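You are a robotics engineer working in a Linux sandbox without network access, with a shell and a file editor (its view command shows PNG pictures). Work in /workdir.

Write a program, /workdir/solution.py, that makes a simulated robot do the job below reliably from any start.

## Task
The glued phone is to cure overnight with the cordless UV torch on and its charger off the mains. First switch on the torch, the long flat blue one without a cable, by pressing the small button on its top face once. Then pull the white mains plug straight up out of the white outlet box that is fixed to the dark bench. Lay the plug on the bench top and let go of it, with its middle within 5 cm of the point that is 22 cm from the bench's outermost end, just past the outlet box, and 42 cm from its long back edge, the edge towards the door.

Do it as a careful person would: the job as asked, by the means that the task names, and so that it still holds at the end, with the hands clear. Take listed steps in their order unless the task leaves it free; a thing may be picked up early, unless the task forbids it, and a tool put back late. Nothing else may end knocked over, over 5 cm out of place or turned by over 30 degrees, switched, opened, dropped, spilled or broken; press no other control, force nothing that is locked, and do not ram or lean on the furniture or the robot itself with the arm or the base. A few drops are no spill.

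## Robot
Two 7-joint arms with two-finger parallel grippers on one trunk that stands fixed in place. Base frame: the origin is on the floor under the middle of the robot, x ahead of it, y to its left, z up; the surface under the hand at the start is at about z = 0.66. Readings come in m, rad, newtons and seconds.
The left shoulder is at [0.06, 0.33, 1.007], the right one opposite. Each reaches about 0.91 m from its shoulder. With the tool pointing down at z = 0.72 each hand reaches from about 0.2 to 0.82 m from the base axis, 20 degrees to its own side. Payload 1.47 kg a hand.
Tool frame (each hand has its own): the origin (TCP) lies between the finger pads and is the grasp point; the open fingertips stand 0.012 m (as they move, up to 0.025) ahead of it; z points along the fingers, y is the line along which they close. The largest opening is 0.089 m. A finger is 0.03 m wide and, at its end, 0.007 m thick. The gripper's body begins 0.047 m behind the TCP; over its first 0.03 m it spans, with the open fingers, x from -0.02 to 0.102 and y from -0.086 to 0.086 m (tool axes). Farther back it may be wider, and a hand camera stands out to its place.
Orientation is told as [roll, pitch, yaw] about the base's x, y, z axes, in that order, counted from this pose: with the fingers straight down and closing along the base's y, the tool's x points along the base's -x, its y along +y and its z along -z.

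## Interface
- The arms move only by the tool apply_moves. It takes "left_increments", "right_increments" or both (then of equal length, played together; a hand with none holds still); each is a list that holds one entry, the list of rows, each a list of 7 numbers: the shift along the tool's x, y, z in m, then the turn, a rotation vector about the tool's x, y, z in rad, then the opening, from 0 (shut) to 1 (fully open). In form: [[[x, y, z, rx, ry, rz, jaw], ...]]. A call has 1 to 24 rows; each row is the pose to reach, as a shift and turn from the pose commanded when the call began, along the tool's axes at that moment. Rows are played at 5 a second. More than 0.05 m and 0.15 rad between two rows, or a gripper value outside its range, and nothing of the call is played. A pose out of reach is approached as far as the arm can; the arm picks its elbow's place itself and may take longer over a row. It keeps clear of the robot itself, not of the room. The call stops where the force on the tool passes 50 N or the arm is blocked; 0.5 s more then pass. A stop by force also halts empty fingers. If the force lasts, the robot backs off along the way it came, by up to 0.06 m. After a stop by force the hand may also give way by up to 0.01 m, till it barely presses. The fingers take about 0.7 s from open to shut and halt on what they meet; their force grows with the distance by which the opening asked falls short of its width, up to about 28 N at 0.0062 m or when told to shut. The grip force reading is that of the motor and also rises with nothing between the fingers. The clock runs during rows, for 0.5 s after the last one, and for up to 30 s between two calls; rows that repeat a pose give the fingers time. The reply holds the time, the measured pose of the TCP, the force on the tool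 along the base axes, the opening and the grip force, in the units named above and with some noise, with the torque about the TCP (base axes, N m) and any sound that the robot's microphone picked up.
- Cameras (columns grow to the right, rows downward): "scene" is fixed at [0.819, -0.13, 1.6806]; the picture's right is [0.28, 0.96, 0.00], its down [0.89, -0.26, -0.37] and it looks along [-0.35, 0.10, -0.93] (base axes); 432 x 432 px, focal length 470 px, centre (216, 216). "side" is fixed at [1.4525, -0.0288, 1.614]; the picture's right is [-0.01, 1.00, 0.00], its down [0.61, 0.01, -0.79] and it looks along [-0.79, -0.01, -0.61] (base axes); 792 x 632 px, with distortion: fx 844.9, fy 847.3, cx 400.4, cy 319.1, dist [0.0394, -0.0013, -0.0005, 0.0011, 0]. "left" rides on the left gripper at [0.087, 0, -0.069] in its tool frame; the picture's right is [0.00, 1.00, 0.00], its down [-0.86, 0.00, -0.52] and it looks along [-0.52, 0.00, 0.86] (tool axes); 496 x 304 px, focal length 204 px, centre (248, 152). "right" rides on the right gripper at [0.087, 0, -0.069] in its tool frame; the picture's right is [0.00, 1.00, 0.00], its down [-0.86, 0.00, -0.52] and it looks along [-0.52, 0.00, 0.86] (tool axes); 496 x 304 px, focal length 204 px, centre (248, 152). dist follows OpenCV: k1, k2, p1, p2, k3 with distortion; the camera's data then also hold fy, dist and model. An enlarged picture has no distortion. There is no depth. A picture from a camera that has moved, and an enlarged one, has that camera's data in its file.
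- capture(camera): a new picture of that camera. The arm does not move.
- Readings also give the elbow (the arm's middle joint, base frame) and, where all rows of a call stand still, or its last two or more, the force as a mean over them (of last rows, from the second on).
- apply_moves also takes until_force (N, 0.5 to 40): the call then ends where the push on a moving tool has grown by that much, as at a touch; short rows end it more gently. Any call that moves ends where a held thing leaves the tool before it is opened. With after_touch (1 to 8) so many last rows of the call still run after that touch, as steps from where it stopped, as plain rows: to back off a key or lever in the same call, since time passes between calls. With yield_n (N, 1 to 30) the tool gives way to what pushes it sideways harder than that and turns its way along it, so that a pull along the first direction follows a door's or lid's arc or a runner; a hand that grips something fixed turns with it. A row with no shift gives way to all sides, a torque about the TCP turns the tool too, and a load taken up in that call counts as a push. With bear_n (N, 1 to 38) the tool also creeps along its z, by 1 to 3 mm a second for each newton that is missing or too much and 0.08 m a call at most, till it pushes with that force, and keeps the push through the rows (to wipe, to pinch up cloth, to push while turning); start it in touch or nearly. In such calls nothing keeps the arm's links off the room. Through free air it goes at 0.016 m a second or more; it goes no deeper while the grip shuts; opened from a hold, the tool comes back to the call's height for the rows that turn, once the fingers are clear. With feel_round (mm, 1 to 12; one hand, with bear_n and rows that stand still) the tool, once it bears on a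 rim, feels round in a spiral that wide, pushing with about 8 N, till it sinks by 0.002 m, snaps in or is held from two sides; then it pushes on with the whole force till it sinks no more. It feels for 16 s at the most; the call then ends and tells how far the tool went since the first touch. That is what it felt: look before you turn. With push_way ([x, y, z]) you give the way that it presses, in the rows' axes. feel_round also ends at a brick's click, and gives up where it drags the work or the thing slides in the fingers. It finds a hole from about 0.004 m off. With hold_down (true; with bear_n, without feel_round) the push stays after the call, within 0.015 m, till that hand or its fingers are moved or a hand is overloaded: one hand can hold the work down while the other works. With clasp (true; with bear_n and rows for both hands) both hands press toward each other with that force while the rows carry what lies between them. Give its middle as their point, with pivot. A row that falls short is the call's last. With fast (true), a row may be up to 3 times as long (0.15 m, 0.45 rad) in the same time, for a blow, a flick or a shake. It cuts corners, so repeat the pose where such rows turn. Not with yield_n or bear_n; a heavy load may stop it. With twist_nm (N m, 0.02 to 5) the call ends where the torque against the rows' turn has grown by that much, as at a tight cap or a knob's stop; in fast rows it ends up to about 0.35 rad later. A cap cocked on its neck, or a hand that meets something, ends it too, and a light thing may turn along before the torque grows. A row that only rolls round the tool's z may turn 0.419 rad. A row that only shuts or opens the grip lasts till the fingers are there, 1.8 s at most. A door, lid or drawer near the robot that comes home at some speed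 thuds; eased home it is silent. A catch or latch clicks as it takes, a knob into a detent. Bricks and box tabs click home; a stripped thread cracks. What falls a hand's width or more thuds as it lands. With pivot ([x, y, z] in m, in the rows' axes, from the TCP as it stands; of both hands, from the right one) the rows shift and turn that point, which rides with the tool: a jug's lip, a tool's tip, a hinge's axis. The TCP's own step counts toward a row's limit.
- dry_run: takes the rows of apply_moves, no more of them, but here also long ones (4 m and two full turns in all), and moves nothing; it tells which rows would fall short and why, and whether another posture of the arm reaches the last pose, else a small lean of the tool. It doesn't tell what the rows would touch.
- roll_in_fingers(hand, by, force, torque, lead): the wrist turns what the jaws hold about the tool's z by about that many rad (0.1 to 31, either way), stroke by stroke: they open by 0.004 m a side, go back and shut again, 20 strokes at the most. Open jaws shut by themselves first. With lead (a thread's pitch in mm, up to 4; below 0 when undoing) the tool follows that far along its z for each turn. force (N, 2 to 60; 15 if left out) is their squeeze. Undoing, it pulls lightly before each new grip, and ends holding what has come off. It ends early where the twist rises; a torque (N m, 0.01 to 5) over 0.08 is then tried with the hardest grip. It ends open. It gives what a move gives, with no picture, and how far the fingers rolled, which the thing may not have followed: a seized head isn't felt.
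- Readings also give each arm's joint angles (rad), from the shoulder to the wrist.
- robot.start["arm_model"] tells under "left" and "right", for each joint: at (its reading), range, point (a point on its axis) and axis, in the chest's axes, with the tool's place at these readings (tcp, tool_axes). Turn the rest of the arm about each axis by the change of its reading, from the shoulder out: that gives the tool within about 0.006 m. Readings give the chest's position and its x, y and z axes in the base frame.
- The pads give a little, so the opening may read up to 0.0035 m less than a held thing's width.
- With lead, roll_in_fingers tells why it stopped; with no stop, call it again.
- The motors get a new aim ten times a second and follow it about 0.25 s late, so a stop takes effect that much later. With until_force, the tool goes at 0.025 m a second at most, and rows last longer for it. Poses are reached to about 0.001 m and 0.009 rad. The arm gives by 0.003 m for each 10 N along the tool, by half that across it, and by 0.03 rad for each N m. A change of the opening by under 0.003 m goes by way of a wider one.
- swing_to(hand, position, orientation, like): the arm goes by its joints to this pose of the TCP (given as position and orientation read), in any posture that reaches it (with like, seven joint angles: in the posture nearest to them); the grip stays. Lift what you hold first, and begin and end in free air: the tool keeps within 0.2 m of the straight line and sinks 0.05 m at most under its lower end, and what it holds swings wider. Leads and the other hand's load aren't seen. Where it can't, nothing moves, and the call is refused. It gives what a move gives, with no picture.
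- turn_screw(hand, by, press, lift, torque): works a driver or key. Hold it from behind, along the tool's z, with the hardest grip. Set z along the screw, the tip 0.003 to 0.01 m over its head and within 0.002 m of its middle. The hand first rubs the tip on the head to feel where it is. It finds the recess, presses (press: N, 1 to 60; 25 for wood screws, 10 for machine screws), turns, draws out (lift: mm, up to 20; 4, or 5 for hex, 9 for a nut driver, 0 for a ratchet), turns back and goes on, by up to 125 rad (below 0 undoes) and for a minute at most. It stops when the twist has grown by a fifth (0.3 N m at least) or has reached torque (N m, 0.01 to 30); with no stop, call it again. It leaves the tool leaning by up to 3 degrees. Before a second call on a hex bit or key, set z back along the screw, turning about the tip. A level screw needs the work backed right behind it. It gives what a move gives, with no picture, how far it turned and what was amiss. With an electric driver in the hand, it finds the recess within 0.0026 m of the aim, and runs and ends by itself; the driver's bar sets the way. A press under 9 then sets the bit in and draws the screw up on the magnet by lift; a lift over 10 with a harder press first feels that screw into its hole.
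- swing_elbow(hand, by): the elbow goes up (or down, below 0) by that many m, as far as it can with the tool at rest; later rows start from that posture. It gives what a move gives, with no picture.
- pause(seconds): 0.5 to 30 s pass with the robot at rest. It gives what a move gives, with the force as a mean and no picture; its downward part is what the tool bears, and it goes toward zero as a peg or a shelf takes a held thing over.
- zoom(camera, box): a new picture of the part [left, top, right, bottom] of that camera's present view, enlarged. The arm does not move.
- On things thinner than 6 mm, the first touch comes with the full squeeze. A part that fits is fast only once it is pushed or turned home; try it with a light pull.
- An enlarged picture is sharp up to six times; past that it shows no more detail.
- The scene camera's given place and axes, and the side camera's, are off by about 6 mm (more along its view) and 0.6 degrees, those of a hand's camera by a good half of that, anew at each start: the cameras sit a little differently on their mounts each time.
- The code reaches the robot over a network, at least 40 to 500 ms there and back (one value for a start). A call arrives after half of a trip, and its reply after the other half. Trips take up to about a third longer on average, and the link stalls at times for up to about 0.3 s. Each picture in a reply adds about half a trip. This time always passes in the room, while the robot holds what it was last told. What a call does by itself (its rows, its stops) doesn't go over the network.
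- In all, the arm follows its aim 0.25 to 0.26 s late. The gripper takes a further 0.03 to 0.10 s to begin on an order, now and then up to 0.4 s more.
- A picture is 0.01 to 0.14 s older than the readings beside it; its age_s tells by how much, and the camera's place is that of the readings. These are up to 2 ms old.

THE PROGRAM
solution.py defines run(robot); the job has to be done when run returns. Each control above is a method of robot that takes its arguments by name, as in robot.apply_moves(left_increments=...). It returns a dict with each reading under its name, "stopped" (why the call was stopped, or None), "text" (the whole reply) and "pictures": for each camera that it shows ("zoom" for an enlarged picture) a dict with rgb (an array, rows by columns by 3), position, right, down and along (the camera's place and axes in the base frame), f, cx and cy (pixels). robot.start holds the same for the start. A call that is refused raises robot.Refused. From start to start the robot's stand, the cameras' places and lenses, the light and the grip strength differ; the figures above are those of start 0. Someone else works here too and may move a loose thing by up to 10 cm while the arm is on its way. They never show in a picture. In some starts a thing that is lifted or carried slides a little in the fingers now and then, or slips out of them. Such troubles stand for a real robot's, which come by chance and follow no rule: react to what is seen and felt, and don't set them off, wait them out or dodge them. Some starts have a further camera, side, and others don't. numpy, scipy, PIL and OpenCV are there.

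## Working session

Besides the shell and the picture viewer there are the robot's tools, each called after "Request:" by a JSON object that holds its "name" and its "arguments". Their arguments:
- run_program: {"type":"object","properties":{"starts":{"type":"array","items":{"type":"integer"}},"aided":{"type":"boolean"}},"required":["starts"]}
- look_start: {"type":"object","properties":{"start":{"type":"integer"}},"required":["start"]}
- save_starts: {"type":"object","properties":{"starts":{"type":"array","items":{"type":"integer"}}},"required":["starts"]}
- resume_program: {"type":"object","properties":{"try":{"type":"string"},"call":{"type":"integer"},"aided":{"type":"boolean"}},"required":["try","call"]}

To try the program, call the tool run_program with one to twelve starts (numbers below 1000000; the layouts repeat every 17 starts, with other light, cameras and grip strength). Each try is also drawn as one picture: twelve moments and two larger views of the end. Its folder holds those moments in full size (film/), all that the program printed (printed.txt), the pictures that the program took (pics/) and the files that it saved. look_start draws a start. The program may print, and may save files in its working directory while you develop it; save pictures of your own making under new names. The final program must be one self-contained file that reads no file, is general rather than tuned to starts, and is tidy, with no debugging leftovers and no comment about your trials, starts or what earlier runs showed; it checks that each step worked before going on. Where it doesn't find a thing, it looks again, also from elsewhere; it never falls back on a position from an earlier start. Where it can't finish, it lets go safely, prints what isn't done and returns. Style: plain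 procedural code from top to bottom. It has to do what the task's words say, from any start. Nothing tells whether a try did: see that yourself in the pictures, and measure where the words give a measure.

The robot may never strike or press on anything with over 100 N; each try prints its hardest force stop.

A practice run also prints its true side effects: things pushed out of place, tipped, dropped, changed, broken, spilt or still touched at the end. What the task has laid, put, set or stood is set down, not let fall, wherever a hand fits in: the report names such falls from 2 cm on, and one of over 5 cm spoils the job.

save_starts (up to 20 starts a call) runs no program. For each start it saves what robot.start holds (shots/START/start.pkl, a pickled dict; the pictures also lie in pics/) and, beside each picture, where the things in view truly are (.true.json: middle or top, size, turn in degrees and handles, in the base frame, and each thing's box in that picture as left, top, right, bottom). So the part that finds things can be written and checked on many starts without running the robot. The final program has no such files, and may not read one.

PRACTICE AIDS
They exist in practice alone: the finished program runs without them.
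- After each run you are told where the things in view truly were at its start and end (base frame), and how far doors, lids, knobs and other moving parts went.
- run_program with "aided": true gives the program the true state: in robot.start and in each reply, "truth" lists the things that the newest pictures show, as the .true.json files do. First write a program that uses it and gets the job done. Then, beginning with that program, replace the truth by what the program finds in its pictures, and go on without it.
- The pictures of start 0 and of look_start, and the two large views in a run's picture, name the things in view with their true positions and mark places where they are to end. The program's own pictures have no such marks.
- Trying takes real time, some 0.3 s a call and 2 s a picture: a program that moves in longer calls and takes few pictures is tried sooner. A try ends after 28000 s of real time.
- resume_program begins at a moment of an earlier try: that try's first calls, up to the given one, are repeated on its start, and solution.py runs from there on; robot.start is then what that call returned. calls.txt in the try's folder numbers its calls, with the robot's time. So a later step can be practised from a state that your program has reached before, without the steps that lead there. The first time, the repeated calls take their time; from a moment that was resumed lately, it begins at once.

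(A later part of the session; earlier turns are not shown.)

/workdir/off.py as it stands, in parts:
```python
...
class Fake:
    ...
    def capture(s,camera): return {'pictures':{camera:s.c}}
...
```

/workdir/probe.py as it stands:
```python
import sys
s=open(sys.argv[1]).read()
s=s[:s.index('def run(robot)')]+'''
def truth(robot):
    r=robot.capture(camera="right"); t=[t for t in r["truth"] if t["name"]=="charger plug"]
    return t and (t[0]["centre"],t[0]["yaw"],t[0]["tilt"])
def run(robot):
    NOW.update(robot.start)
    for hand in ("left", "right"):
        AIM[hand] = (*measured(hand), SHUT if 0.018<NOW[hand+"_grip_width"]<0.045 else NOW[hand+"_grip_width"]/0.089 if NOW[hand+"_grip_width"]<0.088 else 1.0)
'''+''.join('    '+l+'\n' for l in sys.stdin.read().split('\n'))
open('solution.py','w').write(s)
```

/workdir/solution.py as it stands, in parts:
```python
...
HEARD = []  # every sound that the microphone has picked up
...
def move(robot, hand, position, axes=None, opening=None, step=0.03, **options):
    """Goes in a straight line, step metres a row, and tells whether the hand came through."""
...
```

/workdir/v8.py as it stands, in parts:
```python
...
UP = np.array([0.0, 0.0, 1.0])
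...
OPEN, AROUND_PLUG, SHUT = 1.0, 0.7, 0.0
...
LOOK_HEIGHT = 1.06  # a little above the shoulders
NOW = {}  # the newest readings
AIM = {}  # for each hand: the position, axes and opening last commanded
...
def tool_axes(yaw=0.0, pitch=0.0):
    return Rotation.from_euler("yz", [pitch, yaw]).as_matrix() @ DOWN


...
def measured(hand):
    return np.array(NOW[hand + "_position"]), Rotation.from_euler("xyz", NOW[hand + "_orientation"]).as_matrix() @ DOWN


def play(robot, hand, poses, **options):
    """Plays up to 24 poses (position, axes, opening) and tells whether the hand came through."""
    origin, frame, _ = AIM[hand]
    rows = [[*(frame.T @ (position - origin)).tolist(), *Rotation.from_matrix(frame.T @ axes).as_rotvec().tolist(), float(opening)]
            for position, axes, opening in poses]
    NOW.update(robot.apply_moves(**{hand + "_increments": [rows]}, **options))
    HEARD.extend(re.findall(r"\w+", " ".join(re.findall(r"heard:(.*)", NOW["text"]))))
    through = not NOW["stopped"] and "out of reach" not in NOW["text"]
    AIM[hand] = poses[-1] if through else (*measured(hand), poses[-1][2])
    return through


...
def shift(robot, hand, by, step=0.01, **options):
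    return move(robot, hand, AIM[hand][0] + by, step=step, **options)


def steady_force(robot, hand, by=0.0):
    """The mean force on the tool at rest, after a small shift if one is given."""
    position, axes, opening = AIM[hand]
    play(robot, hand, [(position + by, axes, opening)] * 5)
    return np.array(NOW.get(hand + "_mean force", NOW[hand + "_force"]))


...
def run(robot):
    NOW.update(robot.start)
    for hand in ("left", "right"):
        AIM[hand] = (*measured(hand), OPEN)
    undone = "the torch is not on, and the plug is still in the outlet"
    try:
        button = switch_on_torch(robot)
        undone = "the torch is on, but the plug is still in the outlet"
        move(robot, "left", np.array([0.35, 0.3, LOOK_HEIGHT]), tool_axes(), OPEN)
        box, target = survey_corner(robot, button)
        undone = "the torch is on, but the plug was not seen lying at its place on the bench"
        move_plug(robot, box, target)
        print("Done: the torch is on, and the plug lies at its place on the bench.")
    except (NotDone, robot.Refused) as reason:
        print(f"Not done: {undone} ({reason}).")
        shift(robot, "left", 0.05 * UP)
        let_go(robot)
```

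```bash
cd /workdir && cat runs/030_start202/calls.txt | awk '{printf "%s ", $0; if (NR%6==0) print ""}' | sed 's/apply_moves/m/g' | sed -n 9,20p; grep -l -i "click" runs/*/printed.txt | head -50; grep -h -i "click" runs/00[1-9]*/printed.txt runs/01[0-5]*/printed.txt | cut -c1-160 | sort | uniq -c | sort -rn | head -30
```

```text
49 65.7 s m 50 68.4 s m 51 68.5 s capture 52 70.1 s m 53 70.2 s capture 54 74.5 s m 
55 74.6 s capture 56 74.8 s zoom 57 76.5 s m 58 76.6 s capture 59 76.8 s zoom 60 80.8 s m 
61 81.0 s capture 62 81.2 s zoom 63 83.5 s m 64 84.8 s m 65 84.9 s capture 66 86.5 s m 
67 86.6 s capture 68 91.1 s m 69 91.2 s capture 70 91.5 s zoom 71 93.2 s m 72 93.4 s capture 
73 93.6 s zoom 74 97.5 s m 75 97.6 s capture 76 97.9 s zoom 77 99.7 s m 78 101.4 s m 
79 103.8 s m 80 104.0 s capture 81 105.7 s m 82 107.4 s m 83 109.0 s m 84 110.7 s m 
85 112.4 s m 86 114.0 s m 87 115.7 s m 88 117.3 s m 89 119.0 s m 90 120.6 s m 
91 122.3 s m 92 124.0 s m 93 125.6 s m 94 127.3 s m 95 128.9 s m 96 130.6 s m 
97 132.3 s m 98 134.0 s m 99 135.6 s m 100 137.3 s m 101 139.0 s m 102 141.0 s m 
103 142.5 s m 104 144.7 s m 105 145.8 s m 106 147.1 s m 107 147.2 s capture 108 148.8 s m 
109 148.9 s capture 110 152.4 s m 111 152.5 s capture 112 154.8 s m 113 155.0 s capture 114 156.4 s m 
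115 159.0 s m 116 159.2 s capture 117 160.8 s m 118 160.9 s capture 119 164.5 s m 120 164.6 s capture 
runs/005_start0/printed.txt
runs/007_start0/printed.txt
runs/008_start0/printed.txt
runs/008_start1/printed.txt
runs/008_start11/printed.txt
runs/008_start2/printed.txt
runs/008_start3/printed.txt
runs/008_start4/printed.txt
runs/008_start5/printed.txt
runs/008_start6/printed.txt
runs/008_start7/printed.txt
runs/008_start8/printed.txt
runs/008_start9/printed.txt
runs/014_start14/printed.txt
runs/015_start14/printed.txt
runs/030_start201/printed.txt
runs/030_start202/printed.txt
runs/030_start204/printed.txt
      1 touch 8.7 [0.5135, 0.168, 0.8117] [-0.002, -0.002, 0.185] F [0.1, 0.2, 1.5] [0.0, -0.02, -0.02] 0.0 22.5 stopped in row 22 (left hand): the force on the tool ch
      1 push 24.6 [0.5147, 0.1694, 0.8132] [0.6, 0.0, 3.0] None ['heard: click'] ([0.52, 0.173, 0.785], 0.0013) ([0.535, 0.16, 0.776], -79.0, 0)
      1 press 23.4 [0.4652, 0.1668, 0.833] [0.002, 0.091, 0.185] F [-0.3, 0.1, 0.2] 0.0 16.5 None ['heard: click'] ([0.705, -0.2, 0.802], -90.0, 0) [0.47, 0.173, 0.786]
      1 press 22.3 [0.5145, 0.1689, 0.8327] [0.004, 0.091, 0.19] F [-0.6, -0.8, 0.2] 0.0 22.9 None ['heard: click'] ([0.755, -0.2, 0.802], -90.0, 0) [0.52, 0.173, 0.786
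      1 press 22.2 [0.4635, 0.1689, 0.8341] [-0.002, 0.091, 0.185] F [-0.6, -0.2, 0.1] 0.0002 18.7 None ['heard: click'] ([0.705, -0.2, 0.802], -90.0, 0) [0.47, 0.173, 
      1 press 21.6 [0.4641, 0.1678, 0.8326] [0.002, 0.09, 0.19] F [1.0, 0.3, -0.3] 0.0 22.1 None ['heard: click'] ([0.705, -0.2, 0.802], -90.0, 0) [0.47, 0.173, 0.786]
      1 press 21.3 [0.5139, 0.1683, 0.8333] [0.002, 0.091, 0.194] F [0.5, 0.2, -0.5] 0.0002 22.5 None ['heard: click'] ([0.755, -0.2, 0.802], -90.0, 0) [0.52, 0.173, 0.
      1 press 21.2 [0.4634, 0.1175, 0.8314] [0.002, 0.084, 0.19] F [-0.7, -0.7, 0.1] 0.0 22.9 None ['heard: click'] ([0.705, -0.25, 0.802], -90.0, 0) [0.47, 0.123, 0.78
      1 press 20.8 [0.4661, 0.1187, 0.8326] [-0.004, 0.091, 0.192] F [0.0, -0.9, -0.5] 0.0 23.1 None ['heard: click'] ([0.705, -0.25, 0.802], -90.0, 0) [0.47, 0.123, 0.
      1 press 20.5 [0.4644, 0.1685, 0.8338] [0.002, 0.091, 0.188] F [-0.7, 0.2, -0.2] 0.0 22.8 None ['a touch in row 20; it went on from row 22', 'heard: click'] ([0.70
      1 press 20.5 [0.4634, 0.1197, 0.8348] [-0.002, 0.086, 0.195] F [0.0, 0.6, -0.6] 0.0 22.4 None ['a touch in row 21; it went on from row 22', 'heard: click'] ([0.70
      1 press 20.1 [0.5147, 0.1681, 0.8332] [0.002, 0.091, 0.192] F [-0.3, -0.5, 0.0] 0.0001 21.1 None ['heard: click'] ([0.755, -0.2, 0.802], -90.0, 0) [0.52, 0.173, 0
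      1 press 20.0 [0.5142, 0.1683, 0.8329] [0.0, 0.091, 0.185] F [-0.4, 0.1, -0.6] 0.0 18.8 None ['heard: click'] ([0.755, -0.2, 0.802], -90.0, 0) [0.52, 0.173, 0.786]
      1 [0.4622, 0.1204, 0.8123] [-0.8, 0.2, 1.6] ['heard: click']
      1 1.8 [0.4626, 0.1203, 0.8121] [0.0, 0.089, 0.093] [-0.01, 0.2, 1.83] ["left joints allow a turn about the tool's z of: [0.349, -6.283]", 'heard: click'] [([0.47,
```

```bash
cd /workdir && python probe.py v8.py <<'E'
pass
E
python - <<'E'
s=open('/workdir/solution.py').read()
s=s.replace('''    through = not NOW["stopped"]''','''    print(round(NOW["time"],1), round(NOW["left_position"][2],4), NOW.get("left_mean force",NOW["left_force"]), re.findall(r"heard:.*",NOW["text"]), [t.get("slid", t.get("joint","")) or {k:v for k,v in t.items() if k not in ("name","box","size","centre","yaw","tilt","handles")} for t in NOW.get("truth",[]) if t["name"]=="uv torch button"][:1])
    through = not NOW["stopped"]''')
s=s.replace("    pass\n",'''    AIM["left"]=(*measured("left"),SHUT)
    for k in range(21): steady_force(robot,"left",-(0.0015 if k<15 else 0.0005)*UP)
    shift(robot, "left", 0.02 * UP, step=0.003)
''')
open('/workdir/solution.py','w').write(s)
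E
tail -12 solution.py; sed -n 77,104p runs/030_start202/calls.txt | head -3; ls runs/030_start202; grep -c . runs/030_start201/calls.txt
```

```text
def truth(robot):
    r=robot.capture(camera="right"); t=[t for t in r["truth"] if t["name"]=="charger plug"]
    return t and (t[0]["centre"],t[0]["yaw"],t[0]["tilt"])
def run(robot):
    NOW.update(robot.start)
    for hand in ("left", "right"):
        AIM[hand] = (*measured(hand), SHUT if 0.018<NOW[hand+"_grip_width"]<0.045 else NOW[hand+"_grip_width"]/0.089 if NOW[hand+"_grip_width"]<0.088 else 1.0)
    AIM["left"]=(*measured("left"),SHUT)
    for k in range(21): steady_force(robot,"left",-(0.0015 if k<15 else 0.0005)*UP)
    shift(robot, "left", 0.02 * UP, step=0.003)
    
77 99.7 s apply_moves
78 101.4 s apply_moves
79 103.8 s apply_moves
calls.txt
film
film.png
pics
printed.txt
solution.py
134
```

```bash
cd /workdir && python - <<'E'
s=open('/workdir/solution.py').read()
i=s.index('    AIM["left"]=(*measured')
s=s[:i]+'''    AIM["left"]=(*measured("left"),SHUT)
    unloaded, push = steady_force(robot, "left")[2], 0.0
    move(robot, "left", AIM["left"][0] - 0.035 * UP, step=0.004, until_force=4); robot.capture(camera="left")
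    while push < (3 if HEARD.count("click") > 0 else 6) and not NOW["stopped"]:
        push = steady_force(robot, "left", -(0.0015 if push < 0.6 else 0.0005) * UP)[2] - unloaded
    shift(robot, "left", 0.02 * UP, step=0.003)
    shift(robot, "left", 0.08 * UP, step=0.02)
'''
open('/workdir/solution.py','w').write(s)
E
```

```text
(no output)
```

Request:
{"name": "resume_program", "arguments": {"try": "030_start202", "call": 77, "aided": true}}

```text
start 202: the program ran to its end; ended at 139 s after 25 calls; force stops 0; side effects: none; picture: runs/031_start202/film.png
truly, at the start (base frame, m): uv torch button middle [0.47, 0.173, 0.786], slid to -0.0 (shut 0.0, open 0.002); charger plug middle [0.705, -0.2, 0.802], turned -90.0 degrees; steel spudger middle [0.448, 0.091, 0.804], turned 121.0 degrees; gold usb plug middle [0.426, 0.083, 0.78], turned -85.0 degrees; cream usb plug middle [0.428, 0.061, 0.78], turned -85.0 degrees; white usb plug middle [0.43, 0.042, 0.78], turned -85.0 degrees; glue tube middle [0.342, 0.088, 0.775], turned -93.0 degrees; blue bit holder middle [0.396, 0.111, 0.763], turned -71.0 degrees; usb charger middle [0.481, 0.068, 0.781], turned -85.0 degrees; black usb-c plug middle [0.361, 0.112, 0.763], turned -86.0 degrees; green screwdriver middle [0.447, 0.106, 0.765], turned -83.0 degrees; cable tag middle [0.345, 0.105, 0.762], turned -90.0 degrees; gold usb-c plug middle [0.338, 0.053, 0.763], turned -96.0 degrees; foil scrap middle [0.417, 0.07, 0.761], turned -90.0 degrees; uv curing torch middle [0.485, 0.16, 0.776], turned -79.0 degrees; charger cord middle [0.596, -0.067, 0.78]
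truly, at the end (base frame, m): uv torch button middle [0.47, 0.173, 0.786], slid to -0.0 (shut 0.0, open 0.002); charger plug middle [0.705, -0.2, 0.802], turned -90.0 degrees; steel spudger middle [0.448, 0.091, 0.804], turned 121.0 degrees; uv curing torch middle [0.485, 0.16, 0.776], turned -79.0 degrees; brown usb-c plug middle [0.445, 0.182, 0.769], turned -76.0 degrees; rubber band middle [0.554, 0.189, 0.791], turned -101.0 degrees; red backing film middle [0.415, 0.21, 0.77], turned -90.0 degrees; smartphone middle [0.556, 0.205, 0.791], turned -99.0 degrees; round opening pick middle [0.395, 0.2, 0.77], turned -90.0 degrees; gold usb plug middle [0.426, 0.083, 0.78], turned -85.0 degrees; green screwdriver middle [0.447, 0.106, 0.765], turned -83.0 degrees; usb charger middle [0.481, 0.068, 0.781], turned -85.0 degrees; dirty usb cable middle [0.404, 0.233, 0.771]; rubber block middle [0.548, 0.228, 0.778], turned -100.0 degrees; pull tab middle [0.553, 0.141, 0.767], turned -90.0 degrees; cream usb plug middle [0.428, 0.061, 0.78], turned -85.0 degrees
truly, parts that move: uv torch button slides from 0 (shut) to 2 (open) mm: -0 at the start, -0 to 1.5 on the way, -0 at the end; tweezer leaf turns from 0 (shut) to 10 (open) degrees: -0 at the start, -0 to -0 on the way, -0 at the end
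 0.8324 [-0.17, 0.15, -0.12] [] [{'moves': 'slides', 'axis': [0.0, 0.0, -1.0], 'now': -0.0, 'shut_open': [0.0, 0.002]}]
109.0 0.8305 [-0.07, 0.05, 0.06] [] [{'moves': 'slides', 'axis': [0.0, 0.0, -1.0], 'now': -0.0, 'shut_open': [0.0, 0.002]}]
110.6 0.8294 [0.15, 0.06, -0.22] [] [{'moves': 'slides', 'axis': [0.0, 0.0, -1.0], 'now': -0.0, 'shut_open': [0.0, 0.002]}]
112.3 0.8275 [0.07, 0.13, 0.05] [] [{'moves': 'slides', 'axis': [0.0, 0.0, -1.0], 'now': -0.0, 'shut_open': [0.0, 0.002]}]
114.0 0.8263 [-0.1, 0.04, -0.03] [] [{'moves': 'slides', 'axis': [0.0, 0.0, -1.0], 'now': -0.0, 'shut_open': [0.0, 0.002]}]
115.6 0.8249 [0.01, 0.0, -0.06] [] [{'moves': 'slides', 'axis': [0.0, 0.0, -1.0], 'now': -0.0, 'shut_open': [0.0, 0.002]}]
117.3 0.8234 [0.42, 0.27, 0.2] [] [{'moves': 'slides', 'axis': [0.0, 0.0, -1.0], 'now': -0.0, 'shut_open': [0.0, 0.002]}]
118.9 0.8215 [0.09, -0.05, -0.01] [] [{'moves': 'slides', 'axis': [0.0, 0.0, -1.0], 'now': -0.0, 'shut_open': [0.0, 0.002]}]
120.6 0.8205 [-0.17, -0.14, 0.03] [] [{'moves': 'slides', 'axis': [0.0, 0.0, -1.0], 'now': -0.0, 'shut_open': [0.0, 0.002]}]
122.2 0.8185 [-0.06, -0.25, 0.16] [] [{'moves': 'slides', 'axis': [0.0, 0.0, -1.0], 'now': -0.0, 'shut_open': [0.0, 0.002]}]
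123.9 0.8175 [-0.14, 0.15, -0.08] [] [{'moves': 'slides', 'axis': [0.0, 0.0, -1.0], 'now': -0.0, 'shut_open': [0.0, 0.002]}]
125.6 0.8165 [-0.07, -0.08, -0.15] [] [{'moves': 'slides', 'axis': [0.0, 0.0, -1.0], 'now': -0.0, 'shut_open': [0.0, 0.002]}]
127.3 0.8146 [0.2, -0.12, -0.09] [] [{'moves': 'slides', 'axis': [0.0, 0.0, -1.0], 'now': -0.0, 'shut_open': [0.0, 0.002]}]
128.9 0.8134 [-0.03, 0.22, 0.37] [] [{'moves': 'slides', 'axis': [0.0, 0.0, -1.0], 'now': -0.0, 'shut_open': [0.0, 0.002]}]
130.6 0.8121 [0.23, -0.07, 2.02] ['heard: click'] [{'moves': 'slides', 'axis': [0.0, 0.0, -1.0], 'now': 0.0012, 'shut_open': [0.0, 0.002]}]
132.3 0.8117 [-0.22, 0.36, 2.85] [] [{'moves': 'slides', 'axis': [0.0, 0.0, -1.0], 'now': 0.0015, 'shut_open': [0.0, 0.002]}]
134.0 0.8117 [-0.05, 0.17, 2.83] [] [{'moves': 'slides', 'axis': [0.0, 0.0, -1.0], 'now': 0.0015, 'shut_open': [0.0, 0.002]}]
135.6 0.8116 [-0.93, 0.94, 5.39] [] [{'moves': 'slides', 'axis': [0.0, 0.0, -1.0], 'now': 0.0015, 'shut_open': [0.0, 0.002]}]
137.7 0.8303 [-0.93, 0.94, 5.39] [] [{'moves': 'slides', 'axis': [0.0, 0.0, -1.0], 'now': -0.0, 'shut_open': [0.0, 0.002]}]
139.3 0.9105 [-0.93, 0.94, 5.39] [] [{'moves': 'slides', 'axis': [0.0, 0.0, -1.0], 'now': -0.0, 'shut_open': [0.0, 0.002]}]
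```

```bash
cd /workdir && cat > solution.py <<'E'
import re
def run(robot):
    s=robot.start
    print(s["time"], s["left_position"], s.get("left_mean force"), s["left_force"], re.findall(r"heard:.*",s["text"]), s["stopped"], [t.get("now") for t in s.get("truth",[]) if t["name"]=="uv torch button"])
E
```

```text
(no output)
```

Request:
{"name": "resume_program", "arguments": {"try": "030_start202", "call": 95, "aided": true}}

```text
start 202: the program ran to its end; ended at 127 s after 0 calls; force stops 0; side effects: none; picture: runs/032_start202/film.png
truly, at the start (base frame, m): uv torch button middle [0.47, 0.173, 0.786], slid to -0.0 (shut 0.0, open 0.002); charger plug middle [0.705, -0.2, 0.802], turned -90.0 degrees; steel spudger middle [0.448, 0.091, 0.804], turned 121.0 degrees; gold usb plug middle [0.426, 0.083, 0.78], turned -85.0 degrees; cream usb plug middle [0.428, 0.061, 0.78], turned -85.0 degrees; white usb plug middle [0.43, 0.042, 0.78], turned -85.0 degrees; glue tube middle [0.342, 0.088, 0.775], turned -93.0 degrees; blue bit holder middle [0.396, 0.111, 0.763], turned -71.0 degrees; usb charger middle [0.481, 0.068, 0.781], turned -85.0 degrees; black usb-c plug middle [0.361, 0.112, 0.763], turned -86.0 degrees; green screwdriver middle [0.447, 0.106, 0.765], turned -83.0 degrees; cable tag middle [0.345, 0.105, 0.762], turned -90.0 degrees; gold usb-c plug middle [0.338, 0.053, 0.763], turned -96.0 degrees; foil scrap middle [0.417, 0.07, 0.761], turned -90.0 degrees; uv curing torch middle [0.485, 0.16, 0.776], turned -79.0 degrees; charger cord middle [0.596, -0.067, 0.78]
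truly, at the end (base frame, m): uv torch button middle [0.47, 0.173, 0.786], slid to -0.0 (shut 0.0, open 0.002); charger plug middle [0.705, -0.2, 0.802], turned -90.0 degrees; uv curing torch middle [0.485, 0.16, 0.776], turned -79.0 degrees; brown usb-c plug middle [0.445, 0.182, 0.769], turned -76.0 degrees; steel spudger middle [0.448, 0.091, 0.804], turned 121.0 degrees; red backing film middle [0.415, 0.21, 0.77], turned -90.0 degrees; round opening pick middle [0.395, 0.2, 0.77], turned -90.0 degrees; green screwdriver middle [0.447, 0.106, 0.765], turned -83.0 degrees; rubber band middle [0.554, 0.189, 0.791], turned -101.0 degrees; gold usb plug middle [0.426, 0.083, 0.78], turned -85.0 degrees; dirty usb cable middle [0.404, 0.233, 0.771]; blue bit holder middle [0.396, 0.111, 0.763], turned -71.0 degrees; smartphone middle [0.556, 0.205, 0.791], turned -99.0 degrees; pull tab middle [0.553, 0.141, 0.767], turned -90.0 degrees; usb charger middle [0.481, 0.068, 0.781], turned -85.0 degrees; rubber block middle [0.548, 0.228, 0.778], turned -100.0 degrees
truly, parts that move: uv torch button slides from 0 (shut) to 2 (open) mm: -0 at the start, -0 to -0 on the way, -0 at the end
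126.8 [0.4625, 0.1671, 0.8141] [0.15, -0.15, 0.17] [0.6, 0.1, 0.0] [] None [-0.0]
```

Request:
{"name": "resume_program", "arguments": {"try": "030_start202", "call": 98, "aided": true}}

```text
start 202: the program ran to its end; ended at 132 s after 0 calls; force stops 0; side effects: torch key is still touched; picture: runs/033_start202/film.png
truly, at the start (base frame, m): uv torch button middle [0.47, 0.173, 0.786], slid to -0.0 (shut 0.0, open 0.002); charger plug middle [0.705, -0.2, 0.802], turned -90.0 degrees; steel spudger middle [0.448, 0.091, 0.804], turned 121.0 degrees; gold usb plug middle [0.426, 0.083, 0.78], turned -85.0 degrees; cream usb plug middle [0.428, 0.061, 0.78], turned -85.0 degrees; white usb plug middle [0.43, 0.042, 0.78], turned -85.0 degrees; glue tube middle [0.342, 0.088, 0.775], turned -93.0 degrees; blue bit holder middle [0.396, 0.111, 0.763], turned -71.0 degrees; usb charger middle [0.481, 0.068, 0.781], turned -85.0 degrees; black usb-c plug middle [0.361, 0.112, 0.763], turned -86.0 degrees; green screwdriver middle [0.447, 0.106, 0.765], turned -83.0 degrees; cable tag middle [0.345, 0.105, 0.762], turned -90.0 degrees; gold usb-c plug middle [0.338, 0.053, 0.763], turned -96.0 degrees; foil scrap middle [0.417, 0.07, 0.761], turned -90.0 degrees; uv curing torch middle [0.485, 0.16, 0.776], turned -79.0 degrees; charger cord middle [0.596, -0.067, 0.78]
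truly, at the end (base frame, m): uv torch button middle [0.47, 0.173, 0.785], slid to 0.001 (shut 0.0, open 0.002); charger plug middle [0.705, -0.2, 0.802], turned -90.0 degrees; uv curing torch middle [0.485, 0.16, 0.776], turned -79.0 degrees; brown usb-c plug middle [0.445, 0.182, 0.769], turned -76.0 degrees; steel spudger middle [0.448, 0.091, 0.804], turned 121.0 degrees; red backing film middle [0.415, 0.21, 0.77], turned -90.0 degrees; round opening pick middle [0.395, 0.2, 0.77], turned -90.0 degrees; green screwdriver middle [0.447, 0.106, 0.765], turned -83.0 degrees; rubber band middle [0.554, 0.189, 0.791], turned -101.0 degrees; gold usb plug middle [0.426, 0.083, 0.78], turned -85.0 degrees; dirty usb cable middle [0.404, 0.233, 0.771]; blue bit holder middle [0.396, 0.111, 0.763], turned -71.0 degrees; smartphone middle [0.556, 0.205, 0.791], turned -99.0 degrees; pull tab middle [0.553, 0.141, 0.767], turned -90.0 degrees; usb charger middle [0.481, 0.068, 0.781], turned -85.0 degrees; rubber block middle [0.548, 0.228, 0.778], turned -100.0 degrees
truly, parts that move: uv torch button slides from 0 (shut) to 2 (open) mm: -0 at the start, -0 to 1 on the way, 1 at the end
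131.8 [0.4628, 0.1673, 0.812] [0.04, -0.07, 1.97] [0.5, 0.2, 1.8] [] None [0.001]
```

Request:
{"name": "resume_program", "arguments": {"try": "030_start202", "call": 100, "aided": true}}

```text
start 202: the program ran to its end; ended at 135 s after 0 calls; force stops 0; side effects: torch key is still touched; picture: runs/034_start202/film.png
truly, at the start (base frame, m): uv torch button middle [0.47, 0.173, 0.786], slid to -0.0 (shut 0.0, open 0.002); charger plug middle [0.705, -0.2, 0.802], turned -90.0 degrees; steel spudger middle [0.448, 0.091, 0.804], turned 121.0 degrees; gold usb plug middle [0.426, 0.083, 0.78], turned -85.0 degrees; cream usb plug middle [0.428, 0.061, 0.78], turned -85.0 degrees; white usb plug middle [0.43, 0.042, 0.78], turned -85.0 degrees; glue tube middle [0.342, 0.088, 0.775], turned -93.0 degrees; blue bit holder middle [0.396, 0.111, 0.763], turned -71.0 degrees; usb charger middle [0.481, 0.068, 0.781], turned -85.0 degrees; black usb-c plug middle [0.361, 0.112, 0.763], turned -86.0 degrees; green screwdriver middle [0.447, 0.106, 0.765], turned -83.0 degrees; cable tag middle [0.345, 0.105, 0.762], turned -90.0 degrees; gold usb-c plug middle [0.338, 0.053, 0.763], turned -96.0 degrees; foil scrap middle [0.417, 0.07, 0.761], turned -90.0 degrees; uv curing torch middle [0.485, 0.16, 0.776], turned -79.0 degrees; charger cord middle [0.596, -0.067, 0.78]
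truly, at the end (base frame, m): uv torch button middle [0.47, 0.173, 0.785], slid to 0.0014 (shut 0.0, open 0.002); charger plug middle [0.705, -0.2, 0.802], turned -90.0 degrees; uv curing torch middle [0.485, 0.16, 0.776], turned -79.0 degrees; brown usb-c plug middle [0.445, 0.182, 0.769], turned -76.0 degrees; steel spudger middle [0.448, 0.091, 0.804], turned 121.0 degrees; red backing film middle [0.415, 0.21, 0.77], turned -90.0 degrees; round opening pick middle [0.395, 0.2, 0.77], turned -90.0 degrees; green screwdriver middle [0.447, 0.106, 0.765], turned -83.0 degrees; rubber band middle [0.554, 0.189, 0.791], turned -101.0 degrees; gold usb plug middle [0.426, 0.083, 0.78], turned -85.0 degrees; dirty usb cable middle [0.404, 0.233, 0.771]; blue bit holder middle [0.396, 0.111, 0.763], turned -71.0 degrees; smartphone middle [0.556, 0.205, 0.791], turned -99.0 degrees; pull tab middle [0.553, 0.141, 0.767], turned -90.0 degrees; usb charger middle [0.481, 0.068, 0.781], turned -85.0 degrees; rubber block middle [0.548, 0.228, 0.778], turned -100.0 degrees
truly, parts that move: uv torch button slides from 0 (shut) to 2 (open) mm: -0 at the start, -0 to 1.4 on the way, 1.4 at the end
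135.1 [0.4628, 0.1673, 0.8116] [-0.06, -0.07, 2.27] [0.4, 0.2, 2.1] [] None [0.0014]
```

Request:
{"name": "resume_program", "arguments": {"try": "030_start202", "call": 102, "aided": true}}

```text
start 202: the program ran to its end; ended at 139 s after 0 calls; force stops 0; side effects: none; picture: runs/035_start202/film.png
truly, at the start (base frame, m): uv torch button middle [0.47, 0.173, 0.786], slid to -0.0 (shut 0.0, open 0.002); charger plug middle [0.705, -0.2, 0.802], turned -90.0 degrees; steel spudger middle [0.448, 0.091, 0.804], turned 121.0 degrees; gold usb plug middle [0.426, 0.083, 0.78], turned -85.0 degrees; cream usb plug middle [0.428, 0.061, 0.78], turned -85.0 degrees; white usb plug middle [0.43, 0.042, 0.78], turned -85.0 degrees; glue tube middle [0.342, 0.088, 0.775], turned -93.0 degrees; blue bit holder middle [0.396, 0.111, 0.763], turned -71.0 degrees; usb charger middle [0.481, 0.068, 0.781], turned -85.0 degrees; black usb-c plug middle [0.361, 0.112, 0.763], turned -86.0 degrees; green screwdriver middle [0.447, 0.106, 0.765], turned -83.0 degrees; cable tag middle [0.345, 0.105, 0.762], turned -90.0 degrees; gold usb-c plug middle [0.338, 0.053, 0.763], turned -96.0 degrees; foil scrap middle [0.417, 0.07, 0.761], turned -90.0 degrees; uv curing torch middle [0.485, 0.16, 0.776], turned -79.0 degrees; charger cord middle [0.596, -0.067, 0.78]
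truly, at the end (base frame, m): uv torch button middle [0.47, 0.173, 0.786], slid to -0.0 (shut 0.0, open 0.002); charger plug middle [0.705, -0.2, 0.802], turned -90.0 degrees; uv curing torch middle [0.485, 0.16, 0.776], turned -79.0 degrees; brown usb-c plug middle [0.445, 0.182, 0.769], turned -76.0 degrees; steel spudger middle [0.448, 0.091, 0.804], turned 121.0 degrees; red backing film middle [0.415, 0.21, 0.77], turned -90.0 degrees; round opening pick middle [0.395, 0.2, 0.77], turned -90.0 degrees; green screwdriver middle [0.447, 0.106, 0.765], turned -83.0 degrees; rubber band middle [0.554, 0.189, 0.791], turned -101.0 degrees; gold usb plug middle [0.426, 0.083, 0.78], turned -85.0 degrees; dirty usb cable middle [0.404, 0.233, 0.771]; smartphone middle [0.556, 0.205, 0.791], turned -99.0 degrees; blue bit holder middle [0.396, 0.111, 0.763], turned -71.0 degrees; usb charger middle [0.481, 0.068, 0.781], turned -85.0 degrees; pull tab middle [0.553, 0.141, 0.767], turned -90.0 degrees; rubber block middle [0.548, 0.228, 0.778], turned -100.0 degrees
truly, parts that move: uv torch button slides from 0 (shut) to 2 (open) mm: -0 at the start, -0 to 1.5 on the way, -0 at the end
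138.8 [0.4629, 0.1673, 0.8303] None [0.6, 0.1, 0.0] [] None [-0.0]
```

Request:
{"name": "resume_program", "arguments": {"try": "030_start202", "call": 97, "aided": true}}

```text
start 202: the program ran to its end; ended at 130 s after 0 calls; force stops 0; side effects: torch key is still touched; picture: runs/036_start202/film.png
truly, at the start (base frame, m): uv torch button middle [0.47, 0.173, 0.786], slid to -0.0 (shut 0.0, open 0.002); charger plug middle [0.705, -0.2, 0.802], turned -90.0 degrees; steel spudger middle [0.448, 0.091, 0.804], turned 121.0 degrees; gold usb plug middle [0.426, 0.083, 0.78], turned -85.0 degrees; cream usb plug middle [0.428, 0.061, 0.78], turned -85.0 degrees; white usb plug middle [0.43, 0.042, 0.78], turned -85.0 degrees; glue tube middle [0.342, 0.088, 0.775], turned -93.0 degrees; blue bit holder middle [0.396, 0.111, 0.763], turned -71.0 degrees; usb charger middle [0.481, 0.068, 0.781], turned -85.0 degrees; black usb-c plug middle [0.361, 0.112, 0.763], turned -86.0 degrees; green screwdriver middle [0.447, 0.106, 0.765], turned -83.0 degrees; cable tag middle [0.345, 0.105, 0.762], turned -90.0 degrees; gold usb-c plug middle [0.338, 0.053, 0.763], turned -96.0 degrees; foil scrap middle [0.417, 0.07, 0.761], turned -90.0 degrees; uv curing torch middle [0.485, 0.16, 0.776], turned -79.0 degrees; charger cord middle [0.596, -0.067, 0.78]
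truly, at the end (base frame, m): uv torch button middle [0.47, 0.173, 0.786], slid to 0.0006 (shut 0.0, open 0.002); charger plug middle [0.705, -0.2, 0.802], turned -90.0 degrees; uv curing torch middle [0.485, 0.16, 0.776], turned -79.0 degrees; brown usb-c plug middle [0.445, 0.182, 0.769], turned -76.0 degrees; steel spudger middle [0.448, 0.091, 0.804], turned 121.0 degrees; red backing film middle [0.415, 0.21, 0.77], turned -90.0 degrees; round opening pick middle [0.395, 0.2, 0.77], turned -90.0 degrees; green screwdriver middle [0.447, 0.106, 0.765], turned -83.0 degrees; rubber band middle [0.554, 0.189, 0.791], turned -101.0 degrees; gold usb plug middle [0.426, 0.083, 0.78], turned -85.0 degrees; dirty usb cable middle [0.404, 0.233, 0.771]; blue bit holder middle [0.396, 0.111, 0.763], turned -71.0 degrees; smartphone middle [0.556, 0.205, 0.791], turned -99.0 degrees; pull tab middle [0.553, 0.141, 0.767], turned -90.0 degrees; usb charger middle [0.481, 0.068, 0.781], turned -85.0 degrees; rubber block middle [0.548, 0.228, 0.778], turned -100.0 degrees
truly, parts that move: uv torch button slides from 0 (shut) to 2 (open) mm: -0 at the start, -0 to 0.6 on the way, 0.6 at the end
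130.2 [0.4628, 0.1673, 0.8125] [0.19, -0.1, 1.58] [0.8, 0.1, 1.4] ['heard: click'] None [0.0006]
```

Request:
{"name": "resume_program", "arguments": {"try": "030_start202", "call": 99, "aided": true}}

```text
start 202: the program ran to its end; ended at 133 s after 0 calls; force stops 0; side effects: torch key is still touched; picture: runs/037_start202/film.png
truly, at the start (base frame, m): uv torch button middle [0.47, 0.173, 0.786], slid to -0.0 (shut 0.0, open 0.002); charger plug middle [0.705, -0.2, 0.802], turned -90.0 degrees; steel spudger middle [0.448, 0.091, 0.804], turned 121.0 degrees; gold usb plug middle [0.426, 0.083, 0.78], turned -85.0 degrees; cream usb plug middle [0.428, 0.061, 0.78], turned -85.0 degrees; white usb plug middle [0.43, 0.042, 0.78], turned -85.0 degrees; glue tube middle [0.342, 0.088, 0.775], turned -93.0 degrees; blue bit holder middle [0.396, 0.111, 0.763], turned -71.0 degrees; usb charger middle [0.481, 0.068, 0.781], turned -85.0 degrees; black usb-c plug middle [0.361, 0.112, 0.763], turned -86.0 degrees; green screwdriver middle [0.447, 0.106, 0.765], turned -83.0 degrees; cable tag middle [0.345, 0.105, 0.762], turned -90.0 degrees; gold usb-c plug middle [0.338, 0.053, 0.763], turned -96.0 degrees; foil scrap middle [0.417, 0.07, 0.761], turned -90.0 degrees; uv curing torch middle [0.485, 0.16, 0.776], turned -79.0 degrees; charger cord middle [0.596, -0.067, 0.78]
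truly, at the end (base frame, m): uv torch button middle [0.47, 0.173, 0.785], slid to 0.0014 (shut 0.0, open 0.002); charger plug middle [0.705, -0.2, 0.802], turned -90.0 degrees; uv curing torch middle [0.485, 0.16, 0.776], turned -79.0 degrees; brown usb-c plug middle [0.445, 0.182, 0.769], turned -76.0 degrees; steel spudger middle [0.448, 0.091, 0.804], turned 121.0 degrees; red backing film middle [0.415, 0.21, 0.77], turned -90.0 degrees; round opening pick middle [0.395, 0.2, 0.77], turned -90.0 degrees; green screwdriver middle [0.447, 0.106, 0.765], turned -83.0 degrees; rubber band middle [0.554, 0.189, 0.791], turned -101.0 degrees; gold usb plug middle [0.426, 0.083, 0.78], turned -85.0 degrees; dirty usb cable middle [0.404, 0.233, 0.771]; blue bit holder middle [0.396, 0.111, 0.763], turned -71.0 degrees; smartphone middle [0.556, 0.205, 0.791], turned -99.0 degrees; pull tab middle [0.553, 0.141, 0.767], turned -90.0 degrees; usb charger middle [0.481, 0.068, 0.781], turned -85.0 degrees; rubber block middle [0.548, 0.228, 0.778], turned -100.0 degrees
truly, parts that move: uv torch button slides from 0 (shut) to 2 (open) mm: -0 at the start, -0 to 1.4 on the way, 1.4 at the end
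133.4 [0.4628, 0.1673, 0.8116] [-0.12, -0.04, 2.25] [0.4, 0.2, 2.1] [] None [0.0014]
```

Request:
{"name": "resume_program", "arguments": {"try": "030_start202", "call": 101, "aided": true}}

```text
start 202: the program ran to its end; ended at 137 s after 0 calls; force stops 0; side effects: torch key is still touched; picture: runs/038_start202/film.png
truly, at the start (base frame, m): uv torch button middle [0.47, 0.173, 0.786], slid to -0.0 (shut 0.0, open 0.002); charger plug middle [0.705, -0.2, 0.802], turned -90.0 degrees; steel spudger middle [0.448, 0.091, 0.804], turned 121.0 degrees; gold usb plug middle [0.426, 0.083, 0.78], turned -85.0 degrees; cream usb plug middle [0.428, 0.061, 0.78], turned -85.0 degrees; white usb plug middle [0.43, 0.042, 0.78], turned -85.0 degrees; glue tube middle [0.342, 0.088, 0.775], turned -93.0 degrees; blue bit holder middle [0.396, 0.111, 0.763], turned -71.0 degrees; usb charger middle [0.481, 0.068, 0.781], turned -85.0 degrees; black usb-c plug middle [0.361, 0.112, 0.763], turned -86.0 degrees; green screwdriver middle [0.447, 0.106, 0.765], turned -83.0 degrees; cable tag middle [0.345, 0.105, 0.762], turned -90.0 degrees; gold usb-c plug middle [0.338, 0.053, 0.763], turned -96.0 degrees; foil scrap middle [0.417, 0.07, 0.761], turned -90.0 degrees; uv curing torch middle [0.485, 0.16, 0.776], turned -79.0 degrees; charger cord middle [0.596, -0.067, 0.78]
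truly, at the end (base frame, m): uv torch button middle [0.47, 0.173, 0.785], slid to 0.0015 (shut 0.0, open 0.002); charger plug middle [0.705, -0.2, 0.802], turned -90.0 degrees; uv curing torch middle [0.485, 0.16, 0.776], turned -79.0 degrees; brown usb-c plug middle [0.445, 0.182, 0.769], turned -76.0 degrees; steel spudger middle [0.448, 0.091, 0.804], turned 121.0 degrees; red backing film middle [0.415, 0.21, 0.77], turned -90.0 degrees; round opening pick middle [0.395, 0.2, 0.77], turned -90.0 degrees; green screwdriver middle [0.447, 0.106, 0.765], turned -83.0 degrees; rubber band middle [0.554, 0.189, 0.791], turned -101.0 degrees; gold usb plug middle [0.426, 0.083, 0.78], turned -85.0 degrees; dirty usb cable middle [0.404, 0.233, 0.771]; blue bit holder middle [0.396, 0.111, 0.763], turned -71.0 degrees; smartphone middle [0.556, 0.205, 0.791], turned -99.0 degrees; pull tab middle [0.553, 0.141, 0.767], turned -90.0 degrees; usb charger middle [0.481, 0.068, 0.781], turned -85.0 degrees; rubber block middle [0.548, 0.228, 0.778], turned -100.0 degrees
truly, parts that move: uv torch button slides from 0 (shut) to 2 (open) mm: -0 at the start, -0 to 1.5 on the way, 1.5 at the end
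136.8 [0.4628, 0.1672, 0.8113] [-0.93, 0.66, 4.73] [-0.4, 0.8, 4.5] [] None [0.0015]
```

Request:
{"name": "resume_program", "arguments": {"try": "030_start202", "call": 96, "aided": true}}

```text
start 202: the program ran to its end; ended at 129 s after 0 calls; force stops 0; side effects: torch key is still touched; picture: runs/039_start202/film.png
truly, at the start (base frame, m): uv torch button middle [0.47, 0.173, 0.786], slid to -0.0 (shut 0.0, open 0.002); charger plug middle [0.705, -0.2, 0.802], turned -90.0 degrees; steel spudger middle [0.448, 0.091, 0.804], turned 121.0 degrees; gold usb plug middle [0.426, 0.083, 0.78], turned -85.0 degrees; cream usb plug middle [0.428, 0.061, 0.78], turned -85.0 degrees; white usb plug middle [0.43, 0.042, 0.78], turned -85.0 degrees; glue tube middle [0.342, 0.088, 0.775], turned -93.0 degrees; blue bit holder middle [0.396, 0.111, 0.763], turned -71.0 degrees; usb charger middle [0.481, 0.068, 0.781], turned -85.0 degrees; black usb-c plug middle [0.361, 0.112, 0.763], turned -86.0 degrees; green screwdriver middle [0.447, 0.106, 0.765], turned -83.0 degrees; cable tag middle [0.345, 0.105, 0.762], turned -90.0 degrees; gold usb-c plug middle [0.338, 0.053, 0.763], turned -96.0 degrees; foil scrap middle [0.417, 0.07, 0.761], turned -90.0 degrees; uv curing torch middle [0.485, 0.16, 0.776], turned -79.0 degrees; charger cord middle [0.596, -0.067, 0.78]
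truly, at the end (base frame, m): uv torch button middle [0.47, 0.173, 0.786], slid to 0.0001 (shut 0.0, open 0.002); charger plug middle [0.705, -0.2, 0.802], turned -90.0 degrees; uv curing torch middle [0.485, 0.16, 0.776], turned -79.0 degrees; brown usb-c plug middle [0.445, 0.182, 0.769], turned -76.0 degrees; steel spudger middle [0.448, 0.091, 0.804], turned 121.0 degrees; red backing film middle [0.415, 0.21, 0.77], turned -90.0 degrees; round opening pick middle [0.395, 0.2, 0.77], turned -90.0 degrees; green screwdriver middle [0.447, 0.106, 0.765], turned -83.0 degrees; rubber band middle [0.554, 0.189, 0.791], turned -101.0 degrees; gold usb plug middle [0.426, 0.083, 0.78], turned -85.0 degrees; dirty usb cable middle [0.404, 0.233, 0.771]; blue bit holder middle [0.396, 0.111, 0.763], turned -71.0 degrees; smartphone middle [0.556, 0.205, 0.791], turned -99.0 degrees; pull tab middle [0.553, 0.141, 0.767], turned -90.0 degrees; usb charger middle [0.481, 0.068, 0.781], turned -85.0 degrees; rubber block middle [0.548, 0.228, 0.778], turned -100.0 degrees
truly, parts that move: uv torch button slides from 0 (shut) to 2 (open) mm: -0 at the start, -0 to 0.1 on the way, 0.1 at the end
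128.5 [0.4627, 0.1673, 0.813] [-0.11, 0.22, 1.08] [0.3, 0.5, 1.0] [] None [0.0001]
```

```bash
cd /workdir && cut -c1-260 runs/014_start14/printed.txt | tail -30; echo; cut -c1-260 runs/015_start14/printed.txt | tail -30; for d in runs/017_start2*; do grep -o "push [0-9.]*" $d/printed.txt | tr '\n' ' '; done; for d in runs/016_start*; do grep -o "push [0-9.]*" $d/printed.txt | tr '\n' ' '; done
```

```text
1.8 [0.4626, 0.1203, 0.8121] [0.0, 0.089, 0.093] [-0.01, 0.2, 1.83] ["left joints allow a turn about the tool's z of: [0.349, -6.283]", 'heard: click'] [([0.47, 0.123, 0.785], 0.0011)]
1.5 [0.4626, 0.1203, 0.8121] [0.0, 0.089, 0.093] [0.42, -0.17, 1.49] ["left joints allow a turn about the tool's z of: [0.349, -6.283]"] [([0.47, 0.123, 0.785], 0.0011)]
2.2 [0.4626, 0.1203, 0.8118] [0.0, 0.089, 0.093] [-0.14, 0.11, 2.19] ["left joints allow a turn about the tool's z of: [0.349, -6.283]"] [([0.47, 0.123, 0.785], 0.0014)]
3.8 [0.4625, 0.1202, 0.8116] [0.0, 0.086, 0.094] [0.04, 0.92, 3.83] ["left joints allow a turn about the tool's z of: [0.349, -6.283]"] [([0.47, 0.123, 0.785], 0.0015)]
push 3.8 1 [0.4625, 0.1202, 0.8116]

[0.4622, 0.1204, 0.8123] [-0.8, 0.2, 1.6] ['heard: click']
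push 4.2 push 4.4 push 3.7 push 4.9 push 4.9 push 4.8 push 4.6 push 5.4 push 3.0 push 5.0 push 3.7 push 3.1 push 3.1 push 4.8 push 3.1 push 5.2 push 4.0 push 3.1 push 5.0 push 4.5 push 4.3 push 5.1 push 4.8 push 4.7 
```

```bash
cd /workdir && python probe.py v8.py <<'E'
AIM["left"]=(*AIM["left"][:2],SHUT)
def go(dz):
    n=len(HEARD); f=steady_force(robot,"left",dz/1000*UP)
    now=[t.get("now") for t in robot.capture(camera="left")["truth"] if t["name"]=="uv torch button"]
    print(f"{dz:+.1f}:{now[0]*1000:.1f}/{f[2]:.1f}"+"*"*(len(HEARD)-n),end=" ")
for k in range(4): go(0)
for k in range(8): go(0.1)
print()
for k in range(12): go(-0.1)
print()
for a in (0.3,0.6,0.9,1.2): go(a); go(-a)
print()
go(-1.0)
for k in range(10): go(0.25)
print()
for k in range(12): go(-0.25)
shift(robot,"left",0.03*UP,step=0.003); print(HEARD)
E
```

```text
(no output)
```

Request:
{"name": "resume_program", "arguments": {"try": "030_start202", "call": 97, "aided": true}}

```text
start 202: the program ran to its end; ended at 238 s after 111 calls; force stops 0; side effects: none; picture: runs/040_start202/film.png
truly, at the start (base frame, m): uv torch button middle [0.47, 0.173, 0.786], slid to -0.0 (shut 0.0, open 0.002); charger plug middle [0.705, -0.2, 0.802], turned -90.0 degrees; steel spudger middle [0.448, 0.091, 0.804], turned 121.0 degrees; gold usb plug middle [0.426, 0.083, 0.78], turned -85.0 degrees; cream usb plug middle [0.428, 0.061, 0.78], turned -85.0 degrees; white usb plug middle [0.43, 0.042, 0.78], turned -85.0 degrees; glue tube middle [0.342, 0.088, 0.775], turned -93.0 degrees; blue bit holder middle [0.396, 0.111, 0.763], turned -71.0 degrees; usb charger middle [0.481, 0.068, 0.781], turned -85.0 degrees; black usb-c plug middle [0.361, 0.112, 0.763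], turned -86.0 degrees; green screwdriver middle [0.447, 0.106, 0.765], turned -83.0 degrees; cable tag middle [0.345, 0.105, 0.762], turned -90.0 degrees; gold usb-c plug middle [0.338, 0.053, 0.763], turned -96.0 degrees; foil scrap middle [0.417, 0.07, 0.761], turned -90.0 degrees; uv curing torch middle [0.485, 0.16, 0.776], turned -79.0 degrees; charger cord middle [0.596, -0.067, 0.78]
truly, at the end (base frame, m): uv torch button middle [0.47, 0.173, 0.786], slid to -0.0 (shut 0.0, open 0.002); charger plug middle [0.705, -0.2, 0.802], turned -90.0 degrees; uv curing torch middle [0.485, 0.16, 0.776], turned -79.0 degrees; brown usb-c plug middle [0.445, 0.182, 0.769], turned -76.0 degrees; steel spudger middle [0.448, 0.091, 0.804], turned 121.0 degrees; red backing film middle [0.415, 0.21, 0.77], turned -90.0 degrees; round opening pick middle [0.395, 0.2, 0.77], turned -90.0 degrees; green screwdriver middle [0.447, 0.106, 0.765], turned -83.0 degrees; rubber band middle [0.554, 0.189, 0.791], turned -101.0 degrees; gold usb plug middle [0.426, 0.083, 0.78], turned -85.0 degrees; smartphone middle [0.556, 0.205, 0.791], turned -99.0 degrees; dirty usb cable middle [0.404, 0.233, 0.771]; usb charger middle [0.481, 0.068, 0.781], turned -85.0 degrees; blue bit holder middle [0.396, 0.111, 0.763], turned -71.0 degrees; pull tab middle [0.553, 0.141, 0.767], turned -90.0 degrees; rubber block middle [0.548, 0.228, 0.778], turned -100.0 degrees
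truly, parts that move: uv torch button slides from 0 (shut) to 2 (open) mm: -0 at the start, -0 to 1.5 on the way, -0 at the end
+0.0:0.6/1.3 +0.0:0.6/1.5 +0.0:0.6/1.5 +0.0:0.6/1.6 +0.1:0.6/1.3 +0.1:0.6/1.9 +0.1:0.6/1.5 +0.1:0.6/1.4 +0.1:0.3/1.1 +0.1:0.3/1.4 +0.1:0.3/1.2 +0.1:0.0/0.8 
-0.1:0.1/0.9 -0.1:0.1/1.0 -0.1:0.1/0.8 -0.1:0.1/0.9 -0.1:0.1/0.8 -0.1:0.6/1.4* -0.1:0.6/1.6 -0.1:0.6/1.4 -0.1:0.6/1.5 -0.1:0.6/1.6 -0.1:1.0/1.6 -0.1:1.0/1.9 
+0.3:1.0/1.7 -0.3:1.0/1.7 +0.6:0.6/1.5 -0.6:0.6/1.5 +0.9:0.6/1.6 -0.9:0.6/1.6 +1.2:0.3/1.3 -1.2:0.8/1.6 
-1.0:1.5/3.3 +0.2:1.5/3.5 +0.2:1.5/3.4 +0.2:1.2/1.9 +0.2:1.2/2.1 +0.2:1.2/2.2 +0.2:1.2/2.1 +0.2:0.8/1.6 +0.2:0.8/1.6 +0.2:0.9/1.6 +0.2:0.5/1.4 
-0.2:0.5/1.1 -0.2:0.5/1.4 -0.2:0.5/1.4 -0.2:0.9/1.6 -0.2:0.9/1.5 -0.2:0.9/1.7 -0.2:0.9/1.5 -0.2:1.3/2.2 -0.2:1.5/2.3 -0.2:1.5/2.4 -0.2:1.5/2.9 -0.2:1.5/2.6 ['click']
```

```bash
cd /workdir && cp runs/030_start202/solution.py solution.py && python - <<'E'
s=open('/workdir/solution.py').read()
s=s.replace('''    through = not NOW["stopped"]''','''    if "heard" in NOW["text"]: print(NOW["time"], hand, NOW[hand+"_position"], NOW[hand+"_force"], re.findall(r".*heard.*",NOW["text"]))
    through = not NOW["stopped"]''')
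s=s[:s.index('    move(robot, "left", np.array([0.35, 0.3, LOOK_HEIGHT]), tool_axes(), OPEN)\n    for box')]
open('/workdir/solution.py','w').write(s)
E
tail -12 solution.py
```

```text
    NOW.update(robot.start)
    for hand in ("left", "right"):
        AIM[hand] = (*measured(hand), SHUT if 0.018<NOW[hand+"_grip_width"]<0.045 else NOW[hand+"_grip_width"]/0.089 if NOW[hand+"_grip_width"]<0.088 else 1.0)
    T=np.array([t for t in robot.start["truth"] if t["name"]=="uv torch button"][0]["centre"])
    P=np.array([t for t in robot.start["truth"] if t["name"]=="charger plug"][0]["centre"])
    n=0
    for torch in sightings(robot,"left",find_torch,0.0):
        b=locate_button(robot,torch); n+=1
        print("torch",b and (1000*(b["middle"]-T)).round().tolist())
        if b and n==1:
            off=np.array([-0.02,0.05,0]); press_button(robot,{**b,"middle":b["middle"]+off,"points":b["points"]+off}); print("false press",HEARD)
    press_button(robot,b); print(HEARD)
```

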